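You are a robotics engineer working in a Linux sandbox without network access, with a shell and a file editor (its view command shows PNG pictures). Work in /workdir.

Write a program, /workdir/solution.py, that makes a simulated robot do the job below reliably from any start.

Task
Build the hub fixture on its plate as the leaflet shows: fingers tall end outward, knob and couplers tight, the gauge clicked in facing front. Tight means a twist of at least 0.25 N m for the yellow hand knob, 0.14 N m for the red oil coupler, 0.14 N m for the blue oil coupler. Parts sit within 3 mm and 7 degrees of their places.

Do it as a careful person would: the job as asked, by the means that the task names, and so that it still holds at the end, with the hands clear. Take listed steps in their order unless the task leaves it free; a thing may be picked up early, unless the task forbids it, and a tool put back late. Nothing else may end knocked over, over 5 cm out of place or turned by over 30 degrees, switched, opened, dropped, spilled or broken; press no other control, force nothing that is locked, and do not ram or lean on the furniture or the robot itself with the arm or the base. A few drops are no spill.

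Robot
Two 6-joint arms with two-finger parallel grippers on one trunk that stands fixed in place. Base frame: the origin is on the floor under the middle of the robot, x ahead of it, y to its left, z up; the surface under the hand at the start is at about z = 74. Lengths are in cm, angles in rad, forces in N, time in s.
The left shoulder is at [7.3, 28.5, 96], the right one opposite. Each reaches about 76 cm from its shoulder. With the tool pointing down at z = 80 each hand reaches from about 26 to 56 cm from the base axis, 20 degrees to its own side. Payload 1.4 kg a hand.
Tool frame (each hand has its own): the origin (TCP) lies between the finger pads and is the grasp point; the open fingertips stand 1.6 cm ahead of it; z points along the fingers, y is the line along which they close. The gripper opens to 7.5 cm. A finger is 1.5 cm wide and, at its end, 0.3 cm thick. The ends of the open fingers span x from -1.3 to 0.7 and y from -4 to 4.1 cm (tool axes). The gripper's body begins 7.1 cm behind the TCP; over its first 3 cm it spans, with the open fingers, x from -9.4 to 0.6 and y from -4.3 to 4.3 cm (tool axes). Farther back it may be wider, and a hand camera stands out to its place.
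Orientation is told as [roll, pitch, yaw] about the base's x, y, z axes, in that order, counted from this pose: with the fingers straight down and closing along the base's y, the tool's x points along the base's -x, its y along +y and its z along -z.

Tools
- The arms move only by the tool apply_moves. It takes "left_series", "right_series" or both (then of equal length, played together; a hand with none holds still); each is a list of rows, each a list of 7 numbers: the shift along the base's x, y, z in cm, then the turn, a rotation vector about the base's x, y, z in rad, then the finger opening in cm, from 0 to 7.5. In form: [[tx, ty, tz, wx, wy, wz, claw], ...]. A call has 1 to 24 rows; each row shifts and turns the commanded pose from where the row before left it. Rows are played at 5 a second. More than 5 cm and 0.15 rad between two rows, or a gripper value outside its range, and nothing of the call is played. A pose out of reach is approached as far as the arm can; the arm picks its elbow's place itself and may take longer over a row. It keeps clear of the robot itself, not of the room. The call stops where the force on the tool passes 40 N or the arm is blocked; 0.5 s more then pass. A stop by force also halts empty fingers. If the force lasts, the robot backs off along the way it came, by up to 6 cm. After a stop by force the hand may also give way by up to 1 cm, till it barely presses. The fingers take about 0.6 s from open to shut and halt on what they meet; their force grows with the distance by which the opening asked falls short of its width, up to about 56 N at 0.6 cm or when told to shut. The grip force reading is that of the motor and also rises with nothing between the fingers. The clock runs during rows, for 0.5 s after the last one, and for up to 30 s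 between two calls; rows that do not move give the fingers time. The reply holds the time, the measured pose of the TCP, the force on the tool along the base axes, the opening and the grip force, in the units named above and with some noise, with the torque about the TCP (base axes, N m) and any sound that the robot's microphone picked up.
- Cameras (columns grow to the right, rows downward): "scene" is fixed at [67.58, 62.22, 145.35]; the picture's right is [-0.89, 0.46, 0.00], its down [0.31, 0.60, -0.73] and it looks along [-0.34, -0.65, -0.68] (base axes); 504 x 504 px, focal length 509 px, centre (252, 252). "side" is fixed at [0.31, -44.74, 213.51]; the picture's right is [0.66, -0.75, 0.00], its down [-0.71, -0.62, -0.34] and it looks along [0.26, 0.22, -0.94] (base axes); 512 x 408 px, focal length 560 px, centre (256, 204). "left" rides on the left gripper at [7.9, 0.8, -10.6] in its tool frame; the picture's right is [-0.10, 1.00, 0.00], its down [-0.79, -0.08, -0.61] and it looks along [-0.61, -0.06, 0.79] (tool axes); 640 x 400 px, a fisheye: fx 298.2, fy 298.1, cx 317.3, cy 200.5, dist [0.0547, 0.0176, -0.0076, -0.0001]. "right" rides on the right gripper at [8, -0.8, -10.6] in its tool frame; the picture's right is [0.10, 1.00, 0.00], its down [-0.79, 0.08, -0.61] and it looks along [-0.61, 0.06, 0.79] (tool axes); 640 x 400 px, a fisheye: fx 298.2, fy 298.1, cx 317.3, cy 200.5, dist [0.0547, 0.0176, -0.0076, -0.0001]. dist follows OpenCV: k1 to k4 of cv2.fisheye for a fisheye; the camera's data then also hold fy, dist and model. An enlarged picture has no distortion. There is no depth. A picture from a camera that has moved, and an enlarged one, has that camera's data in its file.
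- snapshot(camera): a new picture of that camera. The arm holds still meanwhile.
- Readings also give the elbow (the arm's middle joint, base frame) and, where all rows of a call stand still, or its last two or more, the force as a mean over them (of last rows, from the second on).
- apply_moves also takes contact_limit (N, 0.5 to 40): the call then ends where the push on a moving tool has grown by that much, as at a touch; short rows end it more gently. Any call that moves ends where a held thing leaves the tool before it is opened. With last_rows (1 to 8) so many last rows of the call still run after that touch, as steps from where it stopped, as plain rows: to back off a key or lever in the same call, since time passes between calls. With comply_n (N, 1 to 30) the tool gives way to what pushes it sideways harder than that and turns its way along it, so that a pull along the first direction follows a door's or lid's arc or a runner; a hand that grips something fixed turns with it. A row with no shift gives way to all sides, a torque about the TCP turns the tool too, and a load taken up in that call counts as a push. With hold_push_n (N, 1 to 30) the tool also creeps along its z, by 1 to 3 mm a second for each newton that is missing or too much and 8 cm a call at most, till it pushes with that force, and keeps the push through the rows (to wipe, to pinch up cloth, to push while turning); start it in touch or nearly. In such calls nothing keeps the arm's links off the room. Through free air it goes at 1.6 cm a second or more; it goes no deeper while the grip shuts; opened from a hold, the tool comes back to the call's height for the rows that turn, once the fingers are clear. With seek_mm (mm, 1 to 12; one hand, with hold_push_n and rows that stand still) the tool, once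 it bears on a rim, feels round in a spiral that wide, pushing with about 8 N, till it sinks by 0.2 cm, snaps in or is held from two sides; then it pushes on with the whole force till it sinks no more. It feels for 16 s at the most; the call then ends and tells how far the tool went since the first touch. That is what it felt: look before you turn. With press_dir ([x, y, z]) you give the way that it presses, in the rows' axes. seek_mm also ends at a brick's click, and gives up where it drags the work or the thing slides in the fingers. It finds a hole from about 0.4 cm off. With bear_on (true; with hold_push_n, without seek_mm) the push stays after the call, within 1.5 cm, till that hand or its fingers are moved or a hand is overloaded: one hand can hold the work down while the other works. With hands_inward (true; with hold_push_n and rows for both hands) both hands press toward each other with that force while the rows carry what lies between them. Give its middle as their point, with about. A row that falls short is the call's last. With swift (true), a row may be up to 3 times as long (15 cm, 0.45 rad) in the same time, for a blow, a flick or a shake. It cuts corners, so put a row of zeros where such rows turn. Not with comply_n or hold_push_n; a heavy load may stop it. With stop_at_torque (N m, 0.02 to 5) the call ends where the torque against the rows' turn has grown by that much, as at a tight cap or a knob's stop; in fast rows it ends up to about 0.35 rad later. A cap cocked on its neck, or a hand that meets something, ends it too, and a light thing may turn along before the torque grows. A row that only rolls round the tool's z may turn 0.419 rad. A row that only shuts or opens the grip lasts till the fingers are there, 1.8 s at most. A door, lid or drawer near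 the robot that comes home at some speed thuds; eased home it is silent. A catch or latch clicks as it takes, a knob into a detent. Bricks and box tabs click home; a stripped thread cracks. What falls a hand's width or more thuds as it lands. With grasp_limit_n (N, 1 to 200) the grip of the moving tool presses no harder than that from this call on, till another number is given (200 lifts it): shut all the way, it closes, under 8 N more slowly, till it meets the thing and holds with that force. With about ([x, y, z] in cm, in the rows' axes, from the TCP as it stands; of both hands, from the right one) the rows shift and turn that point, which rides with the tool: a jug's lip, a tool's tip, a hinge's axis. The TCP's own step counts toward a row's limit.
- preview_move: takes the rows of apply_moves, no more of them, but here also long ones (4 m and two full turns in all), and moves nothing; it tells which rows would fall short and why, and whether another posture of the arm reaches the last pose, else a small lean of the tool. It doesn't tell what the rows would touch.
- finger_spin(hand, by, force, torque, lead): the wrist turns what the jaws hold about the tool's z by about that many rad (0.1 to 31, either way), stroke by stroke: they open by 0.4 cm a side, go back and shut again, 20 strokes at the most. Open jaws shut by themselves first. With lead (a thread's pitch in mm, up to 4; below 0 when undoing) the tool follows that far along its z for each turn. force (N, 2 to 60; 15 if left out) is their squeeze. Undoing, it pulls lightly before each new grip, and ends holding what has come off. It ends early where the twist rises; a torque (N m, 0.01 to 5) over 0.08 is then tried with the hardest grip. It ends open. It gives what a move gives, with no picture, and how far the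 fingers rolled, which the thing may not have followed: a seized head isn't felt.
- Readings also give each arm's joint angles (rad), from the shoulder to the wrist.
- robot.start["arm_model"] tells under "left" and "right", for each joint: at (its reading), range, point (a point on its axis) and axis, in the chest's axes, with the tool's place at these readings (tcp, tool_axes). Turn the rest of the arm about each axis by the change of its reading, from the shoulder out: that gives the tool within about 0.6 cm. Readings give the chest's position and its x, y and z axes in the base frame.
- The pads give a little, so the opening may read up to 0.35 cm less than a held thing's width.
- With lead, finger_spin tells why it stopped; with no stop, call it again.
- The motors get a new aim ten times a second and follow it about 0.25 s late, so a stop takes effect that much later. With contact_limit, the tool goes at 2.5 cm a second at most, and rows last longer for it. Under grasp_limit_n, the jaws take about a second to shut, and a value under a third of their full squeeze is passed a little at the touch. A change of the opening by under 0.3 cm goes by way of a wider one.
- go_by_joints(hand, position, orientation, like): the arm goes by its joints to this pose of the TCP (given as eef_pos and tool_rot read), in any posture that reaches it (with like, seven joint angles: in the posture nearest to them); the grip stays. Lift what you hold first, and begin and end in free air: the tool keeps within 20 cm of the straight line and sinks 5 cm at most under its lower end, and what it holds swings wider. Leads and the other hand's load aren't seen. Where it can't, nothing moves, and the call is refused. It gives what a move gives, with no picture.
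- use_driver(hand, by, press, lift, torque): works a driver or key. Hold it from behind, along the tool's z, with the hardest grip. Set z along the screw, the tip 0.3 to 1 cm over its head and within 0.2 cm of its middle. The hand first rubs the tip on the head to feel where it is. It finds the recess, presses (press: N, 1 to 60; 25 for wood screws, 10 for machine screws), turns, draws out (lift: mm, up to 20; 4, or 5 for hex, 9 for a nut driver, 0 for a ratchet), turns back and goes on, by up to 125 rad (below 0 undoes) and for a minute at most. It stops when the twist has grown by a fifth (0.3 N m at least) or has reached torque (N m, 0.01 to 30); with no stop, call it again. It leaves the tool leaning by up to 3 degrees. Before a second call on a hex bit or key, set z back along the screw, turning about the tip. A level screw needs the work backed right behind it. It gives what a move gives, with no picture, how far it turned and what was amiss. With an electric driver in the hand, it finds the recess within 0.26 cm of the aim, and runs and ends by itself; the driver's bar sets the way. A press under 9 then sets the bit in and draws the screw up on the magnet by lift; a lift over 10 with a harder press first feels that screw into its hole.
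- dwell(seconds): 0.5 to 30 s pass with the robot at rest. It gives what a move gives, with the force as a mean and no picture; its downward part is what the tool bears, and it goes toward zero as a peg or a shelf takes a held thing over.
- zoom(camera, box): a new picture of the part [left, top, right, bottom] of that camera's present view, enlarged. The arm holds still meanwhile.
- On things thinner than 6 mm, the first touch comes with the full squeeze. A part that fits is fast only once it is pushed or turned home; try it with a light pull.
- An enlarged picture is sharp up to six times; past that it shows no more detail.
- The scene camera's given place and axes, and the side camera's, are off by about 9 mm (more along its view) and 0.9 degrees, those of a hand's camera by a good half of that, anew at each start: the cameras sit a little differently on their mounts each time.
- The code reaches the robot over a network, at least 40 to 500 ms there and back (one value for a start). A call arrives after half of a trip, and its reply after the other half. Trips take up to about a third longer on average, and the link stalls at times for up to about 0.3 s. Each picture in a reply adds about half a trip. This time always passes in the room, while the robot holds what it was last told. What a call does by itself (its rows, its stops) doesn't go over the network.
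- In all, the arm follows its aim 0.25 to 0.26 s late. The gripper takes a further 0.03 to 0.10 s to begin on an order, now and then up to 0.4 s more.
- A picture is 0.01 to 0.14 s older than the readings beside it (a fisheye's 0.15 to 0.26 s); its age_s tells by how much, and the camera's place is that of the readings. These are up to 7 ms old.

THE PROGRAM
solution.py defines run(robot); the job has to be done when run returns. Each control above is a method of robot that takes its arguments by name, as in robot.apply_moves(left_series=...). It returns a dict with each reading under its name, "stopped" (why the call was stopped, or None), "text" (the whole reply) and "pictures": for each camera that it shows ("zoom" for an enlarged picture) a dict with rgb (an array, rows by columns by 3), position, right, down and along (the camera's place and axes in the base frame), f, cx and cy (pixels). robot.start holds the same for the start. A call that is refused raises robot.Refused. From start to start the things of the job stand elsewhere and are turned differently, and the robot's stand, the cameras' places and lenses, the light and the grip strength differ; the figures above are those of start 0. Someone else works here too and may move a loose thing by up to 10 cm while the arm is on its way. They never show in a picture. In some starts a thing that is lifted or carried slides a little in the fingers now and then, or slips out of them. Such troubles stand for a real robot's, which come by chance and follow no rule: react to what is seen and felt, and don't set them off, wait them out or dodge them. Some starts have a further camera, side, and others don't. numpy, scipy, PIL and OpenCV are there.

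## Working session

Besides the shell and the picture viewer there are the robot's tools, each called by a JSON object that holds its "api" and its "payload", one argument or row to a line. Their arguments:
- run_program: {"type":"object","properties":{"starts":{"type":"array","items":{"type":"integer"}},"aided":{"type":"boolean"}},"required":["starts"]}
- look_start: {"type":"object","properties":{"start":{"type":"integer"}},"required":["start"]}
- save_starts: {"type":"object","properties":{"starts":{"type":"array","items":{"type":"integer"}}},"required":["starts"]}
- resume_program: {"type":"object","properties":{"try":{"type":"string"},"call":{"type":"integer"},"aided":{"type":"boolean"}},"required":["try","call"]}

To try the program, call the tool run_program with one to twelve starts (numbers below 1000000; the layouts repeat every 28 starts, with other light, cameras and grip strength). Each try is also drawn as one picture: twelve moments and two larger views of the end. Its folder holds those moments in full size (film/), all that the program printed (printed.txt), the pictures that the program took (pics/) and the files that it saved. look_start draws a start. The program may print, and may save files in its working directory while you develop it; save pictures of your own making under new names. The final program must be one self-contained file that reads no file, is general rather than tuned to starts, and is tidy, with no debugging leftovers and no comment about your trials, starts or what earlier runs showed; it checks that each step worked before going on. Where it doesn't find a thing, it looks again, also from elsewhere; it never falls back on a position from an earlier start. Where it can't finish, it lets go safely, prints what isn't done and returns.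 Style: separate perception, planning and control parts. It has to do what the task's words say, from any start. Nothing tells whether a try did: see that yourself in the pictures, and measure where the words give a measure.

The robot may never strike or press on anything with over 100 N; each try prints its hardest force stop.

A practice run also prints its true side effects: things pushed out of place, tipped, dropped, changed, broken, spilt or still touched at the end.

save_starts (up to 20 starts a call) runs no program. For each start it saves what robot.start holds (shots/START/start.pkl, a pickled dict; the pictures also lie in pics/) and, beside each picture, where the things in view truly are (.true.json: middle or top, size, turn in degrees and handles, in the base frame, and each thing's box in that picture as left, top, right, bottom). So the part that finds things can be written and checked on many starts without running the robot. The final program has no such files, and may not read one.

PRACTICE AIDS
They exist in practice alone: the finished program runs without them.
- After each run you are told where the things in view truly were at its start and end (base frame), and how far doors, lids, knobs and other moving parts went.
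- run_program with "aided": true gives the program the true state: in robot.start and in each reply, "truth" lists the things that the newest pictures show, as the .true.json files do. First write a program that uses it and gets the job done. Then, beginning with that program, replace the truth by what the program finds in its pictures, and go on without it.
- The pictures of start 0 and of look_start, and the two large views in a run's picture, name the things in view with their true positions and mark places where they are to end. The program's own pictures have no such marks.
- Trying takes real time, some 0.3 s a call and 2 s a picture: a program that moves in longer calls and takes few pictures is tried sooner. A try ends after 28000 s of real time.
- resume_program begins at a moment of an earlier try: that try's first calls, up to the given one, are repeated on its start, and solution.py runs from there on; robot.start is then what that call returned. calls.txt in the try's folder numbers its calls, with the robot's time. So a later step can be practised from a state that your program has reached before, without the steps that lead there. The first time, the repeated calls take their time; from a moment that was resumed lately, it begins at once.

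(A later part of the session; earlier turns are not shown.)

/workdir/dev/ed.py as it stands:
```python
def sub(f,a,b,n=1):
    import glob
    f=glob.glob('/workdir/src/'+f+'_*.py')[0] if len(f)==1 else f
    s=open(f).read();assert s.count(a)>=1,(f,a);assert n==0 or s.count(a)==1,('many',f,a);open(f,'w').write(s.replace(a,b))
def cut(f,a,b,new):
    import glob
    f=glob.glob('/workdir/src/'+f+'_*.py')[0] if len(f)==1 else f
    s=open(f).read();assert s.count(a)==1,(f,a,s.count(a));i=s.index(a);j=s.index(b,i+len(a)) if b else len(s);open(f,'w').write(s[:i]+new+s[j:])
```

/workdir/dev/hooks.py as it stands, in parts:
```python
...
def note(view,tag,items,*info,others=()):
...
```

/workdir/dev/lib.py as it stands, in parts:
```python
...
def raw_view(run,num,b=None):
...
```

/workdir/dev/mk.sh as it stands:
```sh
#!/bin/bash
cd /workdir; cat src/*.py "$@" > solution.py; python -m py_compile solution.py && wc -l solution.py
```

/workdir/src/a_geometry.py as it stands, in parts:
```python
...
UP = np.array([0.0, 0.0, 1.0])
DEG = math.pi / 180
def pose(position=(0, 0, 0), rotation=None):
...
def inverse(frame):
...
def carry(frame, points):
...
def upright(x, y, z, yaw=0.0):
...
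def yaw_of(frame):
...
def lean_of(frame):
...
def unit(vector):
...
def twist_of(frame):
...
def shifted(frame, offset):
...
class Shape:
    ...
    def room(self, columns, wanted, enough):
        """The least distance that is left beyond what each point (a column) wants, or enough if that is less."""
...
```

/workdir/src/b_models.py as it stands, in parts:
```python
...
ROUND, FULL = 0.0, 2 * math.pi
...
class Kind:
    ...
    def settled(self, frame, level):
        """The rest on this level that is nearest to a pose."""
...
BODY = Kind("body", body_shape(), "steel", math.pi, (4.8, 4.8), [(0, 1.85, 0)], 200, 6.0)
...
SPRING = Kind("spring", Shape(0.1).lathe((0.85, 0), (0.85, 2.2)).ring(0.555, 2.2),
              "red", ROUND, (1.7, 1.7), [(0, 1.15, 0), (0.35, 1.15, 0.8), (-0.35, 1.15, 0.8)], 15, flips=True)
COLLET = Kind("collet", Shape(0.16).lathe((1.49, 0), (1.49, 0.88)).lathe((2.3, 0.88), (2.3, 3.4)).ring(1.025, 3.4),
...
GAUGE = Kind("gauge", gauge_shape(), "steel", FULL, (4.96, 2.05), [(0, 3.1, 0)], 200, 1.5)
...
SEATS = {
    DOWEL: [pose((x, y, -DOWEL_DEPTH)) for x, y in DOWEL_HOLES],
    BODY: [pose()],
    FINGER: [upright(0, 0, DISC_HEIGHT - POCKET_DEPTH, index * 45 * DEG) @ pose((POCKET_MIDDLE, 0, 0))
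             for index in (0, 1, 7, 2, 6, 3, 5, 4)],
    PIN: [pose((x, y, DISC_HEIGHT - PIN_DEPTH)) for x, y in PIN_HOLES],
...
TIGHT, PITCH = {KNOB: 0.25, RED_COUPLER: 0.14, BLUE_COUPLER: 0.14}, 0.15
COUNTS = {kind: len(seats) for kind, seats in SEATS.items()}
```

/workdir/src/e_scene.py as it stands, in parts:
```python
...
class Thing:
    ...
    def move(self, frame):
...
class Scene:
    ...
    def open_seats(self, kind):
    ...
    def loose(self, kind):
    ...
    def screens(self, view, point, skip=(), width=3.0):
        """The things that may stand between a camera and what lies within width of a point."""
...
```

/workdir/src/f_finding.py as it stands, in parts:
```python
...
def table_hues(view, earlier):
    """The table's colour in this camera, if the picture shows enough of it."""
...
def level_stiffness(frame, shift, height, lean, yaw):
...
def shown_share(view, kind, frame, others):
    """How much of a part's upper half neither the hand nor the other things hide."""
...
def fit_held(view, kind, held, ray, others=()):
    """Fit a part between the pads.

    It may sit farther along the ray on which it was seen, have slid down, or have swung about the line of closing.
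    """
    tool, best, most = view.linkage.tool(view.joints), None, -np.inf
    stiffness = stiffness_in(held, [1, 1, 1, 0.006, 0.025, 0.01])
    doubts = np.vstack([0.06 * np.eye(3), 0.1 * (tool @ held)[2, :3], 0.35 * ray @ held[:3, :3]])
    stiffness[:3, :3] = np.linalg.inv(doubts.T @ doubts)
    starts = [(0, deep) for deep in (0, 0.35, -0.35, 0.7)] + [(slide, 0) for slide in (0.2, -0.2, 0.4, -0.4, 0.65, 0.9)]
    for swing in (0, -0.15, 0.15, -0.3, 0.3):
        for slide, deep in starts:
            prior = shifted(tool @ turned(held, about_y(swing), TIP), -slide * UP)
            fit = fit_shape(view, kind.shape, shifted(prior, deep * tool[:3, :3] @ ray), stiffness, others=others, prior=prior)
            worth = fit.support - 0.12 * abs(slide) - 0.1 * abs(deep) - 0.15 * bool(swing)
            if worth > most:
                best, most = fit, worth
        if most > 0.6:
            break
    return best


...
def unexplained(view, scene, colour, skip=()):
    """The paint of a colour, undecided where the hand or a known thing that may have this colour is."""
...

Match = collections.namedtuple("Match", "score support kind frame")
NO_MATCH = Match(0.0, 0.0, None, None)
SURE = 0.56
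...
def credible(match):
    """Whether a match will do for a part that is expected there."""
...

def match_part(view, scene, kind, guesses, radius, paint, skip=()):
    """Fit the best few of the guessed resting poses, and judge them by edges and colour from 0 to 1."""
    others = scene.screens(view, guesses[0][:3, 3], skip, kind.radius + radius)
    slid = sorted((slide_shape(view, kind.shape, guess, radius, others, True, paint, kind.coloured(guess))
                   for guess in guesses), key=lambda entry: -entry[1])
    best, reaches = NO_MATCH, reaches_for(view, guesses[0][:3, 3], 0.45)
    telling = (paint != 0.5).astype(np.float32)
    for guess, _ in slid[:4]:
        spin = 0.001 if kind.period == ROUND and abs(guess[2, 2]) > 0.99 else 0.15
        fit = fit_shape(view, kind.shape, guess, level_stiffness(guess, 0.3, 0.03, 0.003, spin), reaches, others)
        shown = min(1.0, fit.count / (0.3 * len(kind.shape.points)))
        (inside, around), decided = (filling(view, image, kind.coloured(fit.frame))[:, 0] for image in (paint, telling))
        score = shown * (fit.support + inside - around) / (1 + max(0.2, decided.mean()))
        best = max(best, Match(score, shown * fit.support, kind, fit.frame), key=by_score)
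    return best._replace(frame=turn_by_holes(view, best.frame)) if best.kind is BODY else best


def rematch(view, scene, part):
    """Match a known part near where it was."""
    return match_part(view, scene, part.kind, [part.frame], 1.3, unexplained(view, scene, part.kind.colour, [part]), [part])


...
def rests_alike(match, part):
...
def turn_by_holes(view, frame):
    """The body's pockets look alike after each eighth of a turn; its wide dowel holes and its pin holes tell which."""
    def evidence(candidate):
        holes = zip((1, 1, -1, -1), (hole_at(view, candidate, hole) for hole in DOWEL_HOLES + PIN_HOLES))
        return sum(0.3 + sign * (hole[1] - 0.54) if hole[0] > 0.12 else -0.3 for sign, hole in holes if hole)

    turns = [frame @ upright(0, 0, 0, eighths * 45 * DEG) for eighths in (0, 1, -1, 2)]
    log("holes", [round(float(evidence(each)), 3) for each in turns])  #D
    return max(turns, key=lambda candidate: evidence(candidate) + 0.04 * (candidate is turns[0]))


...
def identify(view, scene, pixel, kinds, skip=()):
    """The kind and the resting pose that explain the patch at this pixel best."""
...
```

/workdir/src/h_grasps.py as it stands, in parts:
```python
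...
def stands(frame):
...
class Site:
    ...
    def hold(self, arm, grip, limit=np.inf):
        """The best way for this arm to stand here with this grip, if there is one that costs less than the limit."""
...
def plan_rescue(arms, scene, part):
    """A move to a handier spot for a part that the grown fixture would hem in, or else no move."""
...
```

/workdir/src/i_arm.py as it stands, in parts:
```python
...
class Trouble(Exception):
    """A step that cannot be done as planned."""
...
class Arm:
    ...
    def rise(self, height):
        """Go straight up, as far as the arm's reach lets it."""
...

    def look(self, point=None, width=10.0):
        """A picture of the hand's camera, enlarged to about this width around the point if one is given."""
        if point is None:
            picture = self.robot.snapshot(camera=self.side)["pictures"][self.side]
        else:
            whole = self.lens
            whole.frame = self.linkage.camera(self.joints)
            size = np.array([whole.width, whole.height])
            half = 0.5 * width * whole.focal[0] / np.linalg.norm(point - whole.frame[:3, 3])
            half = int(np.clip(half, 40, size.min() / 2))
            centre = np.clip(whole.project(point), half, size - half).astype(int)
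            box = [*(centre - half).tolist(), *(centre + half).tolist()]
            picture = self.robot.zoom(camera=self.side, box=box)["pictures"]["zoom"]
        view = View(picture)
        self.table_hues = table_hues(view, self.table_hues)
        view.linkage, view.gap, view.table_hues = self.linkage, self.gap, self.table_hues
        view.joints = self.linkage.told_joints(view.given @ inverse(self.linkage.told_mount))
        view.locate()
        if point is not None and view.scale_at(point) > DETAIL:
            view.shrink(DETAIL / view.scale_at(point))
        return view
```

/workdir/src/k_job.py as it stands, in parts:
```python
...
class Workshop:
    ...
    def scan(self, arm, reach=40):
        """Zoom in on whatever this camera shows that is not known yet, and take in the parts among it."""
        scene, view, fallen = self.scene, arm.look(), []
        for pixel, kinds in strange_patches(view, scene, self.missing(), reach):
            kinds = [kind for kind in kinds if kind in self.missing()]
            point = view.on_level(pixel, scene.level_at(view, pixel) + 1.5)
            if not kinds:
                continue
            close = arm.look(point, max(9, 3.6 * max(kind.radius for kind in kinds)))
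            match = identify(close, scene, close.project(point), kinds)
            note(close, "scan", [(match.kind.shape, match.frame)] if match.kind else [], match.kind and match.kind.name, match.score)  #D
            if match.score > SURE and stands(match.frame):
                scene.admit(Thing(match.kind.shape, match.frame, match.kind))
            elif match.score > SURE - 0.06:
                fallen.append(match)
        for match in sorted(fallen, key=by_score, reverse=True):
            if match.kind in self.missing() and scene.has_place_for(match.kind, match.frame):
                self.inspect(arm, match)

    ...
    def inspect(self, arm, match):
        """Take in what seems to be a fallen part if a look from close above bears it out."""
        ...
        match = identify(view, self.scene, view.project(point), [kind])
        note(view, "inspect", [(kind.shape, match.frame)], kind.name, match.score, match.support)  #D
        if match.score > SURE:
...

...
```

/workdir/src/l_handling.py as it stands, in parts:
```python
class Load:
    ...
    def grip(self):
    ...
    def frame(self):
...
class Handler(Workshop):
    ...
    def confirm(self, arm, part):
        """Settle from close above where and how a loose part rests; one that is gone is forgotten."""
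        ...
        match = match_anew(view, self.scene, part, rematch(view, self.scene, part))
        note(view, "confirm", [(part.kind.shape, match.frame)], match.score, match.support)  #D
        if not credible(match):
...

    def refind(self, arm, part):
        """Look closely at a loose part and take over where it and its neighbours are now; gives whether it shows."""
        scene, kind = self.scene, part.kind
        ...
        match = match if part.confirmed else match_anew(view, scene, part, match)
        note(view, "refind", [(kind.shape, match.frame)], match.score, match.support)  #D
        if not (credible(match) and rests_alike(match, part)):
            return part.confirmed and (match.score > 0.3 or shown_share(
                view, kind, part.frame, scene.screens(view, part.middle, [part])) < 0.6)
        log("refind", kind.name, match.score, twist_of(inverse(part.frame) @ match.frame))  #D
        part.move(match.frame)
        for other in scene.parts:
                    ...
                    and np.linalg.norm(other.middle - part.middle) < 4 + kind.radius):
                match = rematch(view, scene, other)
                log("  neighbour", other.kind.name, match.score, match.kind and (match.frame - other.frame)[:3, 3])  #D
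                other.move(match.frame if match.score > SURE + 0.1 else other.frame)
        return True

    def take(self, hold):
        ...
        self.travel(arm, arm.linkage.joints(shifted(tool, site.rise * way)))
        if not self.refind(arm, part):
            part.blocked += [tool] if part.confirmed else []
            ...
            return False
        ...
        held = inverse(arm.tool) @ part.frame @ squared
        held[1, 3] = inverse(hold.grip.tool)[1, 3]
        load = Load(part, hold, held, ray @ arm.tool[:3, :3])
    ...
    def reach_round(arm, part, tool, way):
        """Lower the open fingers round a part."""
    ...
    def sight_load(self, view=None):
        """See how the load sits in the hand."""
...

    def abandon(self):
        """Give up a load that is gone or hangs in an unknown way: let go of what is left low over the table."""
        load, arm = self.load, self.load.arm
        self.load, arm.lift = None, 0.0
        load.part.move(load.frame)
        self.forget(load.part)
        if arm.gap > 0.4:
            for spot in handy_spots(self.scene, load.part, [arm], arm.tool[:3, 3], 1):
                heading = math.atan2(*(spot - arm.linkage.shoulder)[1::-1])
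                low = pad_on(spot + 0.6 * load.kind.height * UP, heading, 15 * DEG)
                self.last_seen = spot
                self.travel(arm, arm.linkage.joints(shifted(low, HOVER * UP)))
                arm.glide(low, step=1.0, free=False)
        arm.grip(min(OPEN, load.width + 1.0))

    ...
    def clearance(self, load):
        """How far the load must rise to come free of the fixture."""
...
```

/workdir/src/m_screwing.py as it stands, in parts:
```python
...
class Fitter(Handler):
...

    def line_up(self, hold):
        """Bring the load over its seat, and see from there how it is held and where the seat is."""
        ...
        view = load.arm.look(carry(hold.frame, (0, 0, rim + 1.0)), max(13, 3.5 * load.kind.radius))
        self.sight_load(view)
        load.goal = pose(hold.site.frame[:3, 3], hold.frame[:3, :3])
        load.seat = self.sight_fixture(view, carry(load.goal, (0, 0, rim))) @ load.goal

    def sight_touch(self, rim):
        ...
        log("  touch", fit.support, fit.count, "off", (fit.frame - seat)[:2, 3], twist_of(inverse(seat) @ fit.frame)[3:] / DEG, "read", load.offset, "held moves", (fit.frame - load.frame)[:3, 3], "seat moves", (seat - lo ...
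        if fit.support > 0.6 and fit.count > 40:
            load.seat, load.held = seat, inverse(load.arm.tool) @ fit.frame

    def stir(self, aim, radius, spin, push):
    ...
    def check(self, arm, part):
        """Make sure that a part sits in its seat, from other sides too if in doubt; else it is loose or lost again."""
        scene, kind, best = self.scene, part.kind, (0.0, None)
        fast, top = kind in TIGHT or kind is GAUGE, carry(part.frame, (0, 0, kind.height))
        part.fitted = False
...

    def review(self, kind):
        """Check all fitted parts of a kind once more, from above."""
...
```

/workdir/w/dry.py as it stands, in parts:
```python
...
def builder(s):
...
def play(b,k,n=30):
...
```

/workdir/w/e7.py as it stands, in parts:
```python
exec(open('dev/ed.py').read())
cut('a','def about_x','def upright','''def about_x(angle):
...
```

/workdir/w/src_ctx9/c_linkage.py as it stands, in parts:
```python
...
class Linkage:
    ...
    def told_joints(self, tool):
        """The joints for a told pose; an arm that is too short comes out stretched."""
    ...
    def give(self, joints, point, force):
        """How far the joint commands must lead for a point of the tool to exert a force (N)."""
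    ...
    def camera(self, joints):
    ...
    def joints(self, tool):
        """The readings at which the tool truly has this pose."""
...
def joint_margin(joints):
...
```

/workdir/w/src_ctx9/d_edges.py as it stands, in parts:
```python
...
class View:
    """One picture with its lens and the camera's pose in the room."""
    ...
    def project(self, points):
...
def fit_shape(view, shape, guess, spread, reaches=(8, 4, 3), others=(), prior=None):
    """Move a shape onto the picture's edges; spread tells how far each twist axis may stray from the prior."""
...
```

View /workdir/w/a.png

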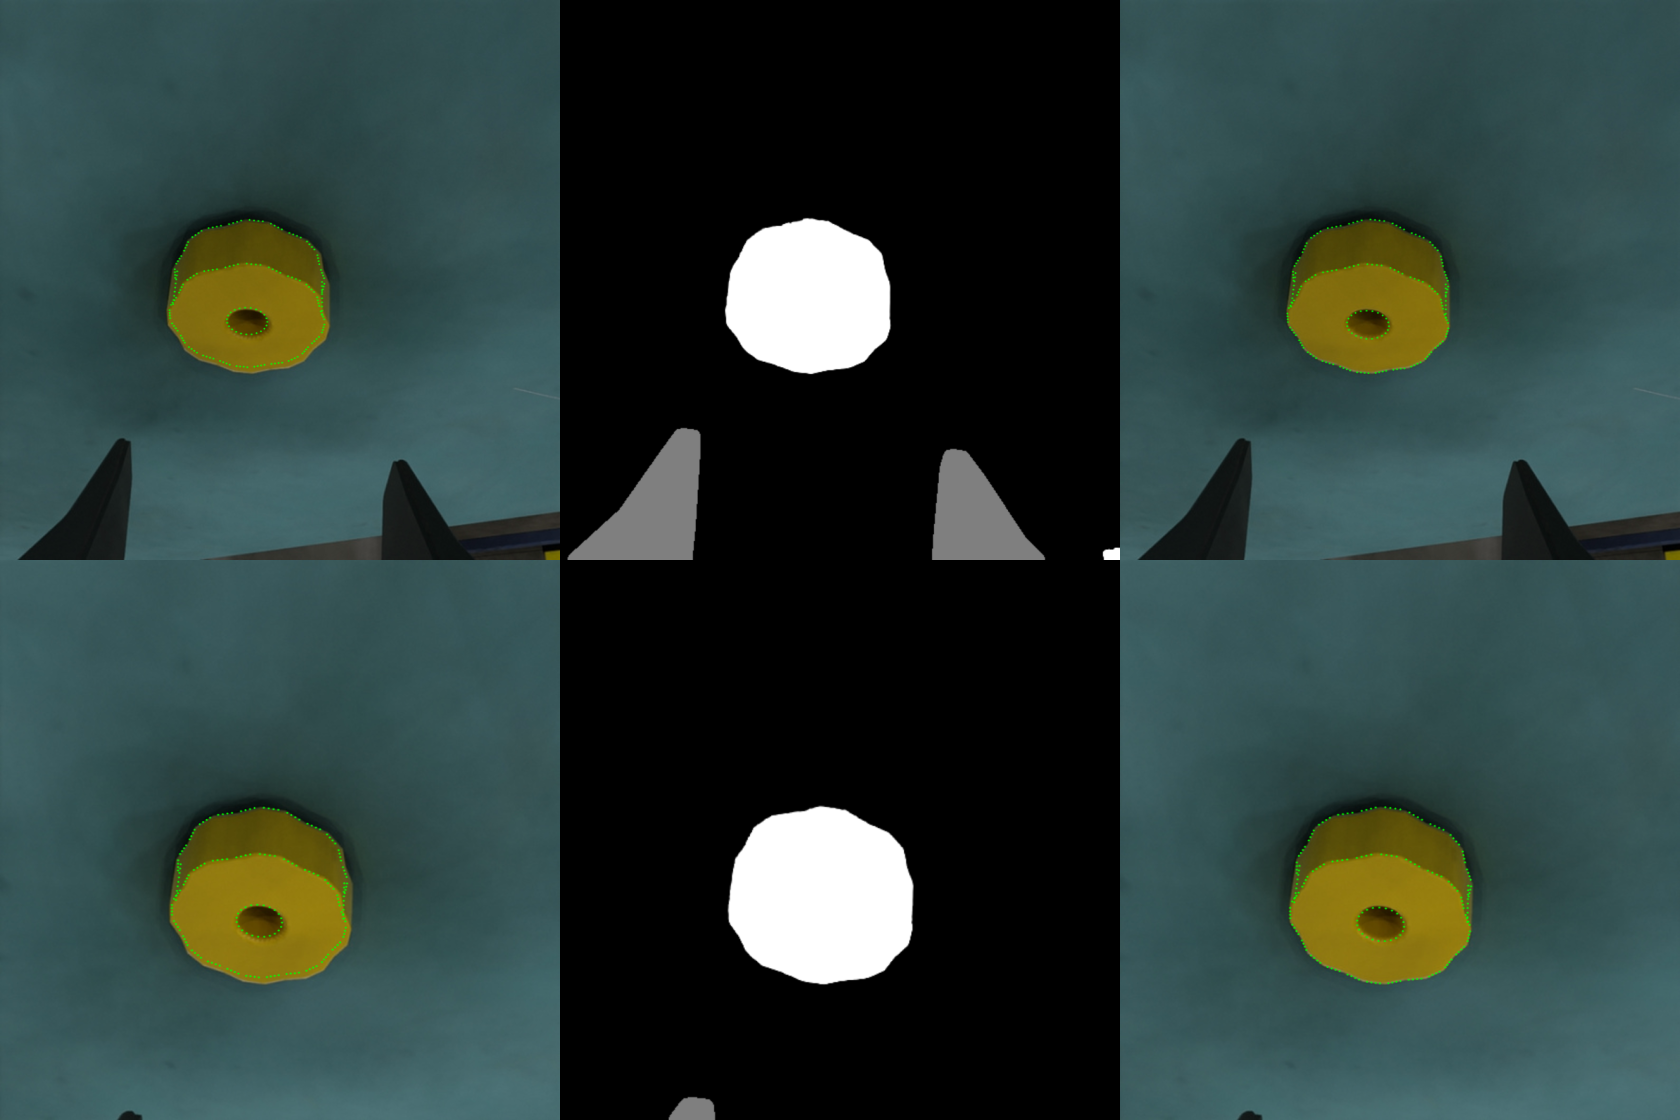

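```bash
cd /workdir/w; cat > r6.py <<'E'
exec(open('/workdir/dev/lib.py').read())
log=lambda *a:None
import re
rows=[]
for run in sys.argv[1:]:
    d=f'/workdir/runs/046_start{run}'
    notes=sorted(glob.glob(d+'/n/*.jpg'));tags=[(int(f.split('/')[-1][:3]),f.split('/')[-1][4:-4]) for f in notes]
    plans={int(m[1]):m for m in re.finditer(r'\[(\d+)\] == plan (\D+) ([\d.]+) (\w)\w+ .* tilt ([\d.]+)',open(d+'/log.txt').read())}
    grips_={int(m[1]):np.array(m[3].split(),float) for m in re.finditer(r'\[(\d+)\] held ([\d.]+) \d+ \d+ \[(.*?)\]',open(d+'/log.txt').read())}
    for (n,t),(n2,t2) in zip(tags,tags[1:]):
        if t=='refind' and t2=='held':
            v=raw_view('046_start'+run,n);pl=plans[max(c for c in plans if c<v.call)];kind=[k for k in SEATS if k.name==pl[2]][0]
            fr=v.frames[0];sc=v.b.scene
            if not stands(fr): continue
            part=min(sc.loose(kind),key=lambda p:np.linalg.norm((p.frame-fr)[:3,3]))
            others=sc.screens(v,fr[:3,3],[part],kind.radius+1.3)
            h=grips_[min(c for c in grips_ if c>v.call)];ray=unit(carry(fr,kind.middle)-v.frame[:3,3])
            out=[]
            for s in (0.03,0.08,0.15,0.3):
                f=fit_shape(v,kind.shape,fr,level_stiffness(fr,0.3+s,s,0.003,0.001 if kind.period==ROUND else 0.15),(6,4,3),others)
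                out+=[(f.frame-fr)[:3,3]@ray,f.support]
            rows.append((kind.name,float(pl[5]),h@ray,*out))
pickle.dump(rows,open('r6_%s.pkl'%sys.argv[1],'wb'))
E
timeout 550 python r6.py 100 103 105 & timeout 550 python r6.py 106 89 93; wait; python - <<'E'
import pickle,numpy as np
np.set_printoptions(precision=2,suppress=True,linewidth=200)
rows=pickle.load(open('/workdir/w/r6_100.pkl','rb'))+pickle.load(open('/workdir/w/r6_106.pkl','rb'))
for k in dict.fromkeys(r[0] for r in rows):
    a=np.array([r[1:] for r in rows if r[0]==k]);h=a[:,1]
    print(f'{k:13}',len(a),'held mean',h.mean().round(2),'resid mean',(h[:,None]-a[:,2::2]).mean(0),'rms',np.sqrt(((h[:,None]-a[:,2::2])**2).mean(0)),'support',a[:,3::2].mean(0),a[:,3::2].min(0))
E
```

```text
dowel         13 held mean 0.11 resid mean [0.09 0.08 0.07 0.07] rms [0.17 0.13 0.1  0.1 ] support [0.85 0.85 0.86 0.86] [0.76 0.77 0.78 0.78]
body          7 held mean 0.11 resid mean [0.08 0.07 0.07 0.07] rms [0.1  0.08 0.08 0.08] support [0.8 0.8 0.8 0.8] [0.78 0.78 0.78 0.78]
finger        78 held mean 0.11 resid mean [0.11 0.09 0.08 0.05] rms [0.2  0.18 0.17 0.16] support [0.83 0.84 0.85 0.85] [0.6  0.66 0.68 0.73]
pin           13 held mean 0.12 resid mean [ 0.12  0.08  0.02 -0.01] rms [0.17 0.15 0.19 0.23] support [0.79 0.8  0.82 0.82] [0.46 0.46 0.46 0.46]
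spring        6 held mean 0.39 resid mean [0.37 0.27 0.17 0.  ] rms [0.48 0.41 0.34 0.08] support [0.73 0.77 0.79 0.84] [0.39 0.4  0.4  0.72]
collet        5 held mean 0.1 resid mean [ 0.06 -0.05 -0.07 -0.08] rms [0.08 0.06 0.08 0.09] support [0.74 0.86 0.87 0.87] [0.5  0.78 0.77 0.76]
cone          4 held mean 0.05 resid mean [ 0.03  0.01 -0.   -0.  ] rms [0.08 0.07 0.07 0.07] support [0.85 0.85 0.85 0.85] [0.8  0.82 0.83 0.83]
knob          7 held mean 0.08 resid mean [0.1  0.17 0.18 0.19] rms [0.15 0.17 0.19 0.19] support [0.77 0.86 0.86 0.86] [0.6  0.79 0.78 0.78]
red coupler   4 held mean -0.05 resid mean [-0.05 -0.03  0.01  0.08] rms [0.09 0.06 0.03 0.1 ] support [0.69 0.69 0.7  0.73] [0.67 0.65 0.66 0.68]
blue coupler  4 held mean 0.0 resid mean [0.01 0.04 0.1  0.18] rms [0.21 0.18 0.15 0.19] support [0.7  0.69 0.7  0.72] [0.65 0.63 0.65 0.71]
gauge         4 held mean -0.02 resid mean [-0.    0.07  0.1   0.1 ] rms [0.16 0.1  0.1  0.11] support [0.77 0.82 0.84 0.85] [0.59 0.71 0.8  0.79]
```

```bash
cd /workdir; cp -r src w/src_ctx11; cat > w/e1.py <<'E'
exec(open('dev/ed.py').read())
# free height in matches
sub('f','''Match = collections.namedtuple("Match", "score support kind frame")
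NO_MATCH = Match(0.0, 0.0, None, None)''','''Match = collections.namedtuple("Match", "score support kind frame seen")
NO_MATCH = Match(0.0, 0.0, None, None, None)''')
sub('f','''    """Fit the best few of the guessed resting poses, and judge them by edges and colour from 0 to 1."""''',
'''    """Fit the best few of the guessed resting poses, and judge them by edges and colour from 0 to 1.

    The camera is never quite as high as it is read, so the part is seen a little over or under its resting pose.
    """''')
sub('f','level_stiffness(guess, 0.3, 0.03, 0.003, spin)','level_stiffness(guess, 0.45, 0.25, 0.003, spin)')
sub('f','''        best = max(best, Match(score, shown * fit.support, kind, fit.frame), key=by_score)
    return best._replace(frame=turn_by_holes(view, best.frame)) if best.kind is BODY else best
''','''        rest = shifted(fit.frame, (guess - fit.frame)[2, 3] * UP)
        best = max(best, Match(score, shown * fit.support, kind, rest, fit.frame), key=by_score)
    spin = turn_by_holes(view, best.seen) if best.kind is BODY else None
    return best if spin is None else best._replace(frame=best.frame @ spin, seen=best.seen @ spin)
''')
sub('f','''    turns = [frame @ upright(0, 0, 0, eighths * 45 * DEG) for eighths in (0, 1, -1, 2)]
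    log("holes", [round(float(evidence(each)), 3) for each in turns])  #D
    return max(turns, key=lambda candidate: evidence(candidate) + 0.04 * (candidate is turns[0]))''','''    spins = [upright(0, 0, 0, eighths * 45 * DEG) for eighths in (0, 1, -1, 2)]
    log("holes", [round(float(evidence(frame @ spin)), 3) for spin in spins])  #D
    return max(spins, key=lambda spin: evidence(frame @ spin) + 0.04 * (spin is spins[0]))''')
sub('f','for swing in (0, -0.15, 0.15, -0.3, 0.3):','for swing in (0, -0.15, 0.15, -0.3, 0.3, -0.5, 0.5, -0.7, 0.7):')
sub('b','[(0, 1.15, 0), (0.35, 1.15, 0.8), (-0.35, 1.15, 0.8)], 15,','[(0, 0.65, 0), (0.35, 0.65, 0.8), (-0.35, 0.65, 0.8), (0, 1.15, 1.3)], 30,')
# refind / take
sub('l','''        """Look closely at a loose part and take over where it and its neighbours are now; gives whether it shows."""''',
'''        """Look closely at a loose part and take over where it and its neighbours are now; gives its pose as seen."""''')
sub('l','''        note(view, "refind", [(kind.shape, match.frame)], match.score, match.support)  #D
        if not (credible(match) and rests_alike(match, part)):
            return part.confirmed and (match.score > 0.3 or shown_share(
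                view, kind, part.frame, scene.screens(view, part.middle, [part])) < 0.6)
        log("refind", kind.name, match.score, twist_of(inverse(part.frame) @ match.frame))  #D
''','''        note(view, "refind", [(kind.shape, match.seen)], match.score, match.support)  #D
        if not (credible(match) and rests_alike(match, part)):
            hidden = shown_share(view, kind, part.frame, scene.screens(view, part.middle, [part])) < 0.6
            return part.frame if part.confirmed and (hidden or match.score > 0.3) else None
        log("refind", kind.name, match.score, (match.seen - part.frame)[:3, 3], yaw_of(inverse(part.frame) @ match.frame))  #D
''')
sub('l','''                match = rematch(view, scene, other)
                log("  neighbour", other.kind.name, match.score, match.kind and (match.frame - other.frame)[:3, 3])  #D
                other.move(match.frame if match.score > SURE + 0.1 else other.frame)
        return True
''','''                beside = rematch(view, scene, other)
                log("  neighbour", other.kind.name, beside.score, beside.kind and (beside.frame - other.frame)[:3, 3])  #D
                other.move(beside.frame if beside.score > SURE + 0.1 else other.frame)
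        return match.seen
''')
cut('l','''        if not self.refind(arm, part):''','''        held[1, 3] =''','''        seen, tool = self.refind(arm, part), part.frame @ squared @ hold.grip.tool
        shift, swing = np.linalg.norm(twist_of(inverse(site.frame) @ part.frame).reshape(2, 3), axis=1)
        if seen is None or shift > 1.3 and not part.confirmed:
            part.blocked += [tool] if part.confirmed else []
            self.confirm(arm, part)
            return False
        part.confirmed = False
        if (shift > 1.3 or swing > 0.15 or joint_margin(arm.linkage.joints(tool)) < 0.02
                or site.room(arm.linkage, tool, hold.opening) < -site.leeway - 0.05):
            return False
        tool = seen @ squared @ hold.grip.tool
        ray = unit(carry(seen, kind.middle) - arm.linkage.camera(arm.joints)[:3, 3])
        self.reach_round(arm, part, tool, way)
        arm.grip(0, kind.force)
        log("gripped", kind.name, arm.gap, arm.reply[arm.side + "_finger_force"])  #D
        held = inverse(arm.tool) @ seen @ squared
''')
sub('l','note(view, "confirm", [(part.kind.shape, match.frame)]','note(view, "confirm", [(part.kind.shape, match.seen)]')
sub('k','[(match.kind.shape, match.frame)] if match.kind else [], match.kind and match.kind.name, match.score)','[(match.kind.shape, match.seen)] if match.kind else [], match.kind and match.kind.name, match.score)')
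sub('k','note(view, "inspect", [(kind.shape, match.frame)]','note(view, "inspect", [(kind.shape, match.seen)]')
# pictures only from a camera at rest
cut('i','''    def look(self''','''        self.table_hues = table_hues(view, self.table_hues)''','''    def _shoot(self, point, width):
        if point is None:
            return View(self.robot.snapshot(camera=self.side)["pictures"][self.side])
        whole = self.lens
        whole.frame = self.linkage.camera(self.joints)
        size = np.array([whole.width, whole.height])
        half = 0.5 * width * whole.focal[0] / np.linalg.norm(point - whole.frame[:3, 3])
        half = int(np.clip(half, 40, size.min() / 2))
        centre = np.clip(whole.project(point), half, size - half).astype(int)
        box = [*(centre - half).tolist(), *(centre + half).tolist()]
        return View(self.robot.zoom(camera=self.side, box=box)["pictures"]["zoom"])

    def look(self, point=None, width=10.0):
        """A picture of the hand's camera, enlarged to about this width around the point if one is given.

        A picture is older than its readings, so it is taken again if they show that the arm had not come to rest.
        """
        for _ in range(4):
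            view, before = self._shoot(point, width), self.tool
            self.joints = self.linkage.told_joints(view.given @ inverse(self.linkage.told_mount))
            if np.linalg.norm((self.tool - before)[:3, 3]) < 0.07:
                break
            log("  moving", (self.tool - before)[:3, 3])  #D
''')
sub('i','''        view.linkage, view.gap, view.table_hues = self.linkage, self.gap, self.table_hues
        view.joints = self.linkage.told_joints(view.given @ inverse(self.linkage.told_mount))
''','''        view.linkage, view.joints, view.gap, view.table_hues = self.linkage, self.joints, self.gap, self.table_hues
''')
# swung loads, touch pictures, loads that fall into their seat
sub('m','''        self.sight_load(view)
        load.goal = pose(hold.site.frame[:3, 3], hold.frame[:3, :3])
''','''        load.goal = pose(hold.site.frame[:3, 3], hold.frame[:3, :3])
        self.sight_hang(view)
''')
sub('m','''    def line_up(self, hold):''','''    def sight_hang(self, view):
        """See how the load sits in the hand over its seat, and that it still hangs well enough to go in."""
        self.sight_load(view)
        if lean_of(inverse(self.load.goal) @ self.load.frame) > 13 * DEG:
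            raise Trouble(f"the {self.load.kind.name} has swung in the hand")

    def line_up(self, hold):''')
sub('m','''        if fit.support > 0.6 and fit.count > 40:
            load.seat, load.held = seat, inverse(load.arm.tool) @ fit.frame
''','''        load.seat = seat
        if fit.support > 0.6 and fit.count > 12:
            load.held = inverse(load.arm.tool) @ fit.frame
        elif fit.count > 40 and load.kind is not BODY:
            self.sight_hang(view)
''')
sub('m','''    def review(self, kind):''','''    def abandon(self):
        """Give up the load; one that was lost right over its seat may well have slid into it."""
        load, part = self.load, self.load.part
        seats = [seat for seat in self.scene.open_seats(load.kind) if np.linalg.norm((seat - load.frame)[:2, 3]) < 1.5]
        super().abandon()
        if seats and load.kind not in FASTENED:
            load.arm.rise(self.clearance(load))
            part.move(seats[0])
            self.scene.parts.append(part)
            with contextlib.suppress(Trouble):
                self.check(load.arm, part)

    def review(self, kind):''')
sub('m','kind in TIGHT or kind is GAUGE, carry','kind in FASTENED, carry')
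sub('b','''COUNTS = {kind''','''FASTENED = [*TIGHT, GAUGE]
COUNTS = {kind''')
E
python w/e1.py && dev/mk.sh dev/hooks.py && grep -n "def lean_of" -A4 src/a_geometry.py; cat w/t4.py | head -40; cat w/dry.py | head -60
```

```text
2666 solution.py
68:def lean_of(frame):
69-    return math.acos(np.clip(frame[2, 2], -1, 1))
70-
71-
72-def wrap(angle, period=2 * math.pi):
__name__='x';exec(open('dry.py').read())
for s in map(int,sys.argv[1].split(',')):
    b=builder(s);out=[]
    for p in b.scene.parts[:-3]:
        d=min(np.linalg.norm((p.middle-a.linkage.shoulder)[:2]) for a in b.arms)
        hs=Site(b.scene,p.kind,p.frame,part=p).holds(b.arms)
        if not hs or hs[0].cost>2.2: out.append(f'{p.kind.name}{np.round(p.frame[:2,3],1)} rel{np.round((p.frame-b.scene.plate)[:2,3],1)} d{d:.0f} '+(f'{hs[0].arm.side[0]}{tilt(hs[0])}/{hs[0].cost:.1f}' if hs else 'NONE'))
    print(s,np.round(pl[s][:2]),' | '.join(out),flush=True)
exec(open('/workdir/dev/lib.py').read())
pl=pickle.load(open('/workdir/w/plates2.pkl','rb'));LAY=pickle.load(open('/workdir/w/layouts.pkl','rb'))
log=lambda *a:None
class A:
    def __init__(s,side): s.side=side;s.linkage=Linkage(side,np.eye(4))
NAMES={'steel dowel':DOWEL,'brass stop pin':PIN,'grey fixture body':BODY,'rest finger':FINGER,'red spring':SPRING,'slotted collet':COLLET,'black spreader cone':CONE}
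def builder(s):
    b=Builder.__new__(Builder);b.vetted={};b.arms=[A('right'),A('left')];sc=b.scene=Scene();sc.set_plate(upright(pl[s][0],pl[s][1],76));sc.fixed['leaflet']=Thing(LEAFLET,sc.plate@pose((19,0,-2)))
    for t in LAY[s]:
        k=NAMES[t['name']];f=upright(*t['centre'][:2],74,t['yaw']*DEG*(k.period>0 or t['tilt']>45))@k.tipped(0,90 if t['tilt']>45 else 0);sc.parts.append(Thing(k.shape,f,k))
    for k in (RED_COUPLER,BLUE_COUPLER,GAUGE): sc.parts.append(Thing(k.shape,sc.rack_seat(k.name),k))
    return b
def tilt(h):
    t=h.frame@h.grip.tool;return round(math.acos(min(1,-t[2,2]))/DEG*(1 if t[2,0]<=1e-6 else -1))
def play(b,k,n=30):
    out=[]
    for _ in range(n):
        if not b.scene.open_seats(k) or not b.scene.loose(k): break
        t=time.time()
        try: m=b.plan(k);tg=m.leave.site if m.leave.site.seat else None
        except Trouble: out.append(f'{k.name[:3]}:NOWAY');break
        p=m.take.site.part;l=m.leave;k0=k;k=p.kind
        out.append(f"{k.name[:3]}{m.take.arm.side[0].upper()}{tilt(m.take)}/{tilt(l)}"+('x' if m.take.grip.across else '')+(f'g{m.take.grip.cost:.1f}' if m.take.grip.cost else '')+(f'~{lean_of(l.frame)/DEG:.0f}' if lean_of(l.frame)>.01 else '')+('_' if not stands(p.frame) else '')+('>' if l.site is not tg else '')+('!' if m.take.site.leeway>.1 else '')+f'({m.cost:.1f}'+(f',{time.time()-t:.0f}s' if time.time()-t>6 else '')+')')
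        if l.site is tg: p.move(tg.frame);p.fitted=True
        else: p.move(k.settled(l.frame,74));p.landings.append(p.middle)
        k=k0
        if l.site is tg and n<30: break
    return out
if __name__=='__main__':
  for s in map(int,sys.argv[1].split(',')):
    b=builder(s);out=[]
    for k in list(SEATS)[:7]: out+=play(b,k)
    print(s,np.round(pl[s][:2]),' '.join(out),flush=True)
```

```bash
cd /workdir/w; cat > r7.py <<'E'
__name__='x';exec(open('dry.py').read())
for s in map(int,sys.argv[1].split(',')):
    b=builder(s);sc=b.scene;out=[]
    sp=sc.loose(SPRING)[0]
    m=plan_rescue(b.arms,sc,sp)
    if m.take: out.append('rescue');sp.move(SPRING.settled(m.leave.frame,74))
    for k in list(SEATS)[:4]:
        for p,seat in zip(sc.loose(k),sc.open_seats(k)): p.move(seat);p.fitted=True
    b.vetted={p:p.middle for p in sc.parts}
    print(s,out+play(b,SPRING),flush=True)
E
timeout 500 python r7.py 0,1,2,3,4,5,6,7,8,9,10,11,12,13 > o1 & timeout 500 python r7.py 14,15,16,17,18,19,20,21,22,23,24,25,26,27 > o2; wait; cat o1 o2
```

```text
0 ['sprR8/8(1.3,8s)']
1 ['sprR8/8(1.3,6s)']
2 ['sprR16/16(1.5)']
3 ['sprR42/42(2.4)']
4 ['sprL29/29(1.6)']
5 ['sprL29/29(1.7)']
6 ['sprR0/0(1.1,10s)']
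7 ['rescue', 'sprR16/16(1.4)']
8 ['sprR24/24(1.6)']
9 ['sprR32/32(2.1)']
10 ['sprL42/42(2.6)']
11 ['sprR16/16(1.5)']
12 ['sprL29/29(1.7)']
13 ['sprL32/32(1.7)']
14 ['sprR16/16(1.5,6s)']
15 ['sprR16/16(1.6)']
16 ['sprR16/16(1.5)']
17 ['sprR0/0(1.1,6s)']
18 ['sprR29/29(1.7)']
19 ['sprL50/50(3.7)']
20 ['sprR16/16(1.4)']
21 ['rescue', 'sprL32/32(1.8)']
22 ['sprR8/8(1.4,8s)']
23 ['sprR8/8(1.3)']
24 ['sprL32/32(1.9)']
25 ['sprR24/24(1.8)']
26 ['sprR16/16(1.4)']
27 ['sprR35/35(1.8)']
```

```bash
cd /workdir/w; cat > r8.py <<'E'
exec(open('/workdir/dev/lib.py').read())
log=lambda *a:None
for run in sys.argv[1:]:
    d=f'/workdir/runs/046_start{run}';out=[]
    for f in sorted(glob.glob(d+'/n/*_scan.jpg'))[:34]:
        n=int(f.split('/')[-1][:3]);v=raw_view('046_start'+run,n);sc=v.b.scene
        if v.call>90: break
        mid=np.array([v.width,v.height])/2
        if not v.frames: continue
        p=min(sc.parts,key=lambda p:np.linalg.norm((p.frame-v.frames[0])[:3,3]));dist=np.linalg.norm((p.frame-v.frames[0])[:3,3])
        if dist>1.5:
            m=identify(v,sc,v.project(v.frames[0][:3,3]+UP),[k for k in SEATS if k.colour=='steel' and k is not GAUGE]);out.append(f'junk:{m.kind and m.kind.name}{m.score:.2f}');continue
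        kinds=[k for k in SEATS if k.colour==p.kind.colour]
        m=identify(v,sc,v.project(p.middle),kinds,[p])
        out.append(f'{p.kind.name[:3]}{"" if m.kind is p.kind and rests_alike(m,p) else "WRONG"}{m.score:.2f}({np.linalg.norm((m.frame-p.frame)[:2,3]):.2f},{(m.seen-m.frame)[2,3]:+.2f})')
    print(run,*out,flush=True)
E
timeout 550 python r8.py 100 103 105 > o1 & timeout 550 python r8.py 106 89 93 > o2; wait; cat o1 o2
```

```text
100 con0.81(0.12,-0.31) bod0.87(0.18,-0.45) junk:collet0.43 fin0.99(0.06,+0.04) dow0.90(0.13,+0.14) kno0.88(0.00,+0.27) pin0.77(0.96,-0.16) pin0.92(0.03,-0.04) spr0.90(0.11,-0.21) dow0.91(0.02,-0.03) fin0.90(0.01,-0.04) fin0.64(0.25,-0.38) fin0.86(0.01,-0.03) fin0.86(0.02,-0.04) fin0.82(0.02,+0.04) fin0.83(0.07,-0.09) fin0.81(0.16,-0.15)
103 kno0.89(0.10,+0.14) bod0.92(0.09,-0.21) spr0.81(0.72,-0.37) con0.85(0.32,-0.34) junk:dowel0.28 dow0.93(0.05,-0.08) dow0.89(0.02,+0.03) pin0.95(0.02,-0.02) pin0.83(0.04,-0.07) col0.80(0.10,-0.34) fin0.68(0.22,-0.25) fin0.80(0.10,-0.40) fin0.94(0.16,-0.16) fin0.96(0.11,-0.16) fin0.97(0.01,-0.02) fin0.81(0.00,-0.00) fin0.98(0.02,-0.02) fin0.86(0.02,+0.03)
105 pin0.83(0.03,-0.09) con0.90(0.07,-0.16) bod0.91(0.06,-0.13) col0.76(0.16,-0.35) spr0.80(0.21,-0.14) finWRONG0.62(1.07,-0.02) dow0.82(0.15,-0.09) kno0.83(0.15,+0.36) dow0.89(0.29,-0.10) dow0.88(0.04,-0.06) pin0.90(0.03,-0.04) fin0.80(0.09,-0.11) fin0.72(0.28,-0.41) fin0.66(0.11,-0.37) fin0.79(0.04,-0.18) junk:dowel0.42 fin0.75(0.24,-0.38) fin0.84(0.01,-0.02) fin0.77(0.17,-0.16)
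106 kno0.89(0.25,+0.30) spr0.93(0.12,-0.23) con0.94(0.03,-0.08) bod0.93(0.06,-0.25) fin0.88(0.08,-0.06) dow0.84(0.02,+0.02) junk:collet0.44 col0.82(0.22,-0.50) dow0.88(0.01,+0.09) pin0.92(0.02,+0.05) fin0.85(0.02,-0.04) fin0.64(0.11,-0.31) fin0.84(0.05,-0.07) fin0.97(0.01,+0.01) fin0.96(0.00,+0.01) pin0.93(0.07,-0.14) fin0.84(0.07,-0.09) fin0.71(0.18,-0.33)
89 kno0.89(0.09,+0.25) spr0.92(0.36,-0.30) junk:dowel0.53 bod0.89(0.26,-0.37) col0.86(0.09,-0.39) pin0.94(0.10,+0.08) junk:dowel0.50 pin0.92(0.04,-0.09) dow0.92(0.01,-0.02) dow0.95(0.02,+0.06) fin0.82(0.17,-0.27) fin0.75(0.10,+0.12) fin0.94(0.05,-0.09) fin0.92(0.09,-0.13) fin0.74(0.10,-0.16) fin0.70(0.16,-0.24) fin0.82(0.22,-0.34) fin0.91(0.11,-0.15)
93 junk:collet0.48 bod0.91(0.02,-0.03) dow0.85(0.02,-0.04) junk:collet0.41 con0.96(0.20,-0.38) col0.86(0.20,-0.33) pin0.90(0.18,-0.24) spr0.89(0.34,-0.38) fin0.82(0.16,-0.24) fin0.73(0.06,-0.08) fin0.82(0.00,+0.00) pin0.94(0.03,-0.05) fin0.72(0.04,-0.05) fin0.87(0.13,-0.30) fin0.86(0.16,-0.19) fin0.75(0.14,-0.14) fin0.89(0.08,-0.09) dow0.90(0.04,-0.08)
```

```bash
cd /workdir; cat > w/e2.py <<'E'
exec(open('dev/ed.py').read())
sub('f','def match_part(view, scene, kind, guesses, radius, paint, skip=()):','def match_part(view, scene, kind, guesses, radius, paint, skip=(), give=0.08):')
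sub('f','level_stiffness(guess, 0.45, 0.25, 0.003, spin)','level_stiffness(guess, 0.3 + give, give, 0.003, spin)')
sub('f','''    The camera is never quite as high as it is read, so the part is seen a little over or under its resting pose.''','''    The camera is never quite as high as it is read, so the part may be seen over or under its rest by about give.''')
sub('f','''    return match_part(view, scene, part.kind, [part.frame], 1.3, unexplained(view, scene, part.kind.colour, [part]), [part])''',
'''    paint = unexplained(view, scene, part.kind.colour, [part])
    return match_part(view, scene, part.kind, [part.frame], 1.3, paint, [part], 0.25)''')
sub('l','''        seen, tool = self.refind(arm, part), part.frame @ squared @ hold.grip.tool
''','''        seen = self.refind(arm, part)
        tool = part.frame @ squared @ hold.grip.tool
''')
E
python w/e2.py && dev/mk.sh dev/hooks.py; cd w; timeout 550 python r8.py 105 > o1 & timeout 550 python r8.py 89 > o2; wait; cat o1 o2
```

```text
2668 solution.py
105 pin0.83(0.01,-0.03) con0.90(0.04,-0.11) bod0.91(0.04,-0.10) col0.67(0.10,-0.21) spr0.79(0.05,-0.04) finWRONG0.62(1.03,-0.00) dow0.82(0.05,-0.04) kno0.75(0.08,+0.18) dow0.87(0.34,-0.02) dow0.88(0.01,-0.01) pin0.90(0.01,-0.01) fin0.81(0.04,-0.05) fin0.66(0.03,-0.05) fin0.60(0.04,-0.06) fin0.74(0.07,-0.03) junk:dowel0.43 fin0.70(0.02,-0.04) fin0.83(0.00,-0.01) fin0.71(0.03,-0.03)
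89 kno0.88(0.06,+0.19) spr0.88(0.05,-0.05) junk:dowel0.50 bod0.91(0.20,-0.31) col0.77(0.05,-0.24) pin0.93(0.04,+0.04) junk:dowel0.50 pin0.92(0.01,-0.02) dow0.91(0.00,-0.00) dow0.95(0.00,+0.01) fin0.81(0.02,-0.04) fin0.76(0.02,+0.03) fin0.94(0.02,-0.03) fin0.92(0.03,-0.05) fin0.73(0.02,-0.03) fin0.70(0.01,-0.02) fin0.78(0.03,-0.06) fin0.90(0.02,-0.04)
```

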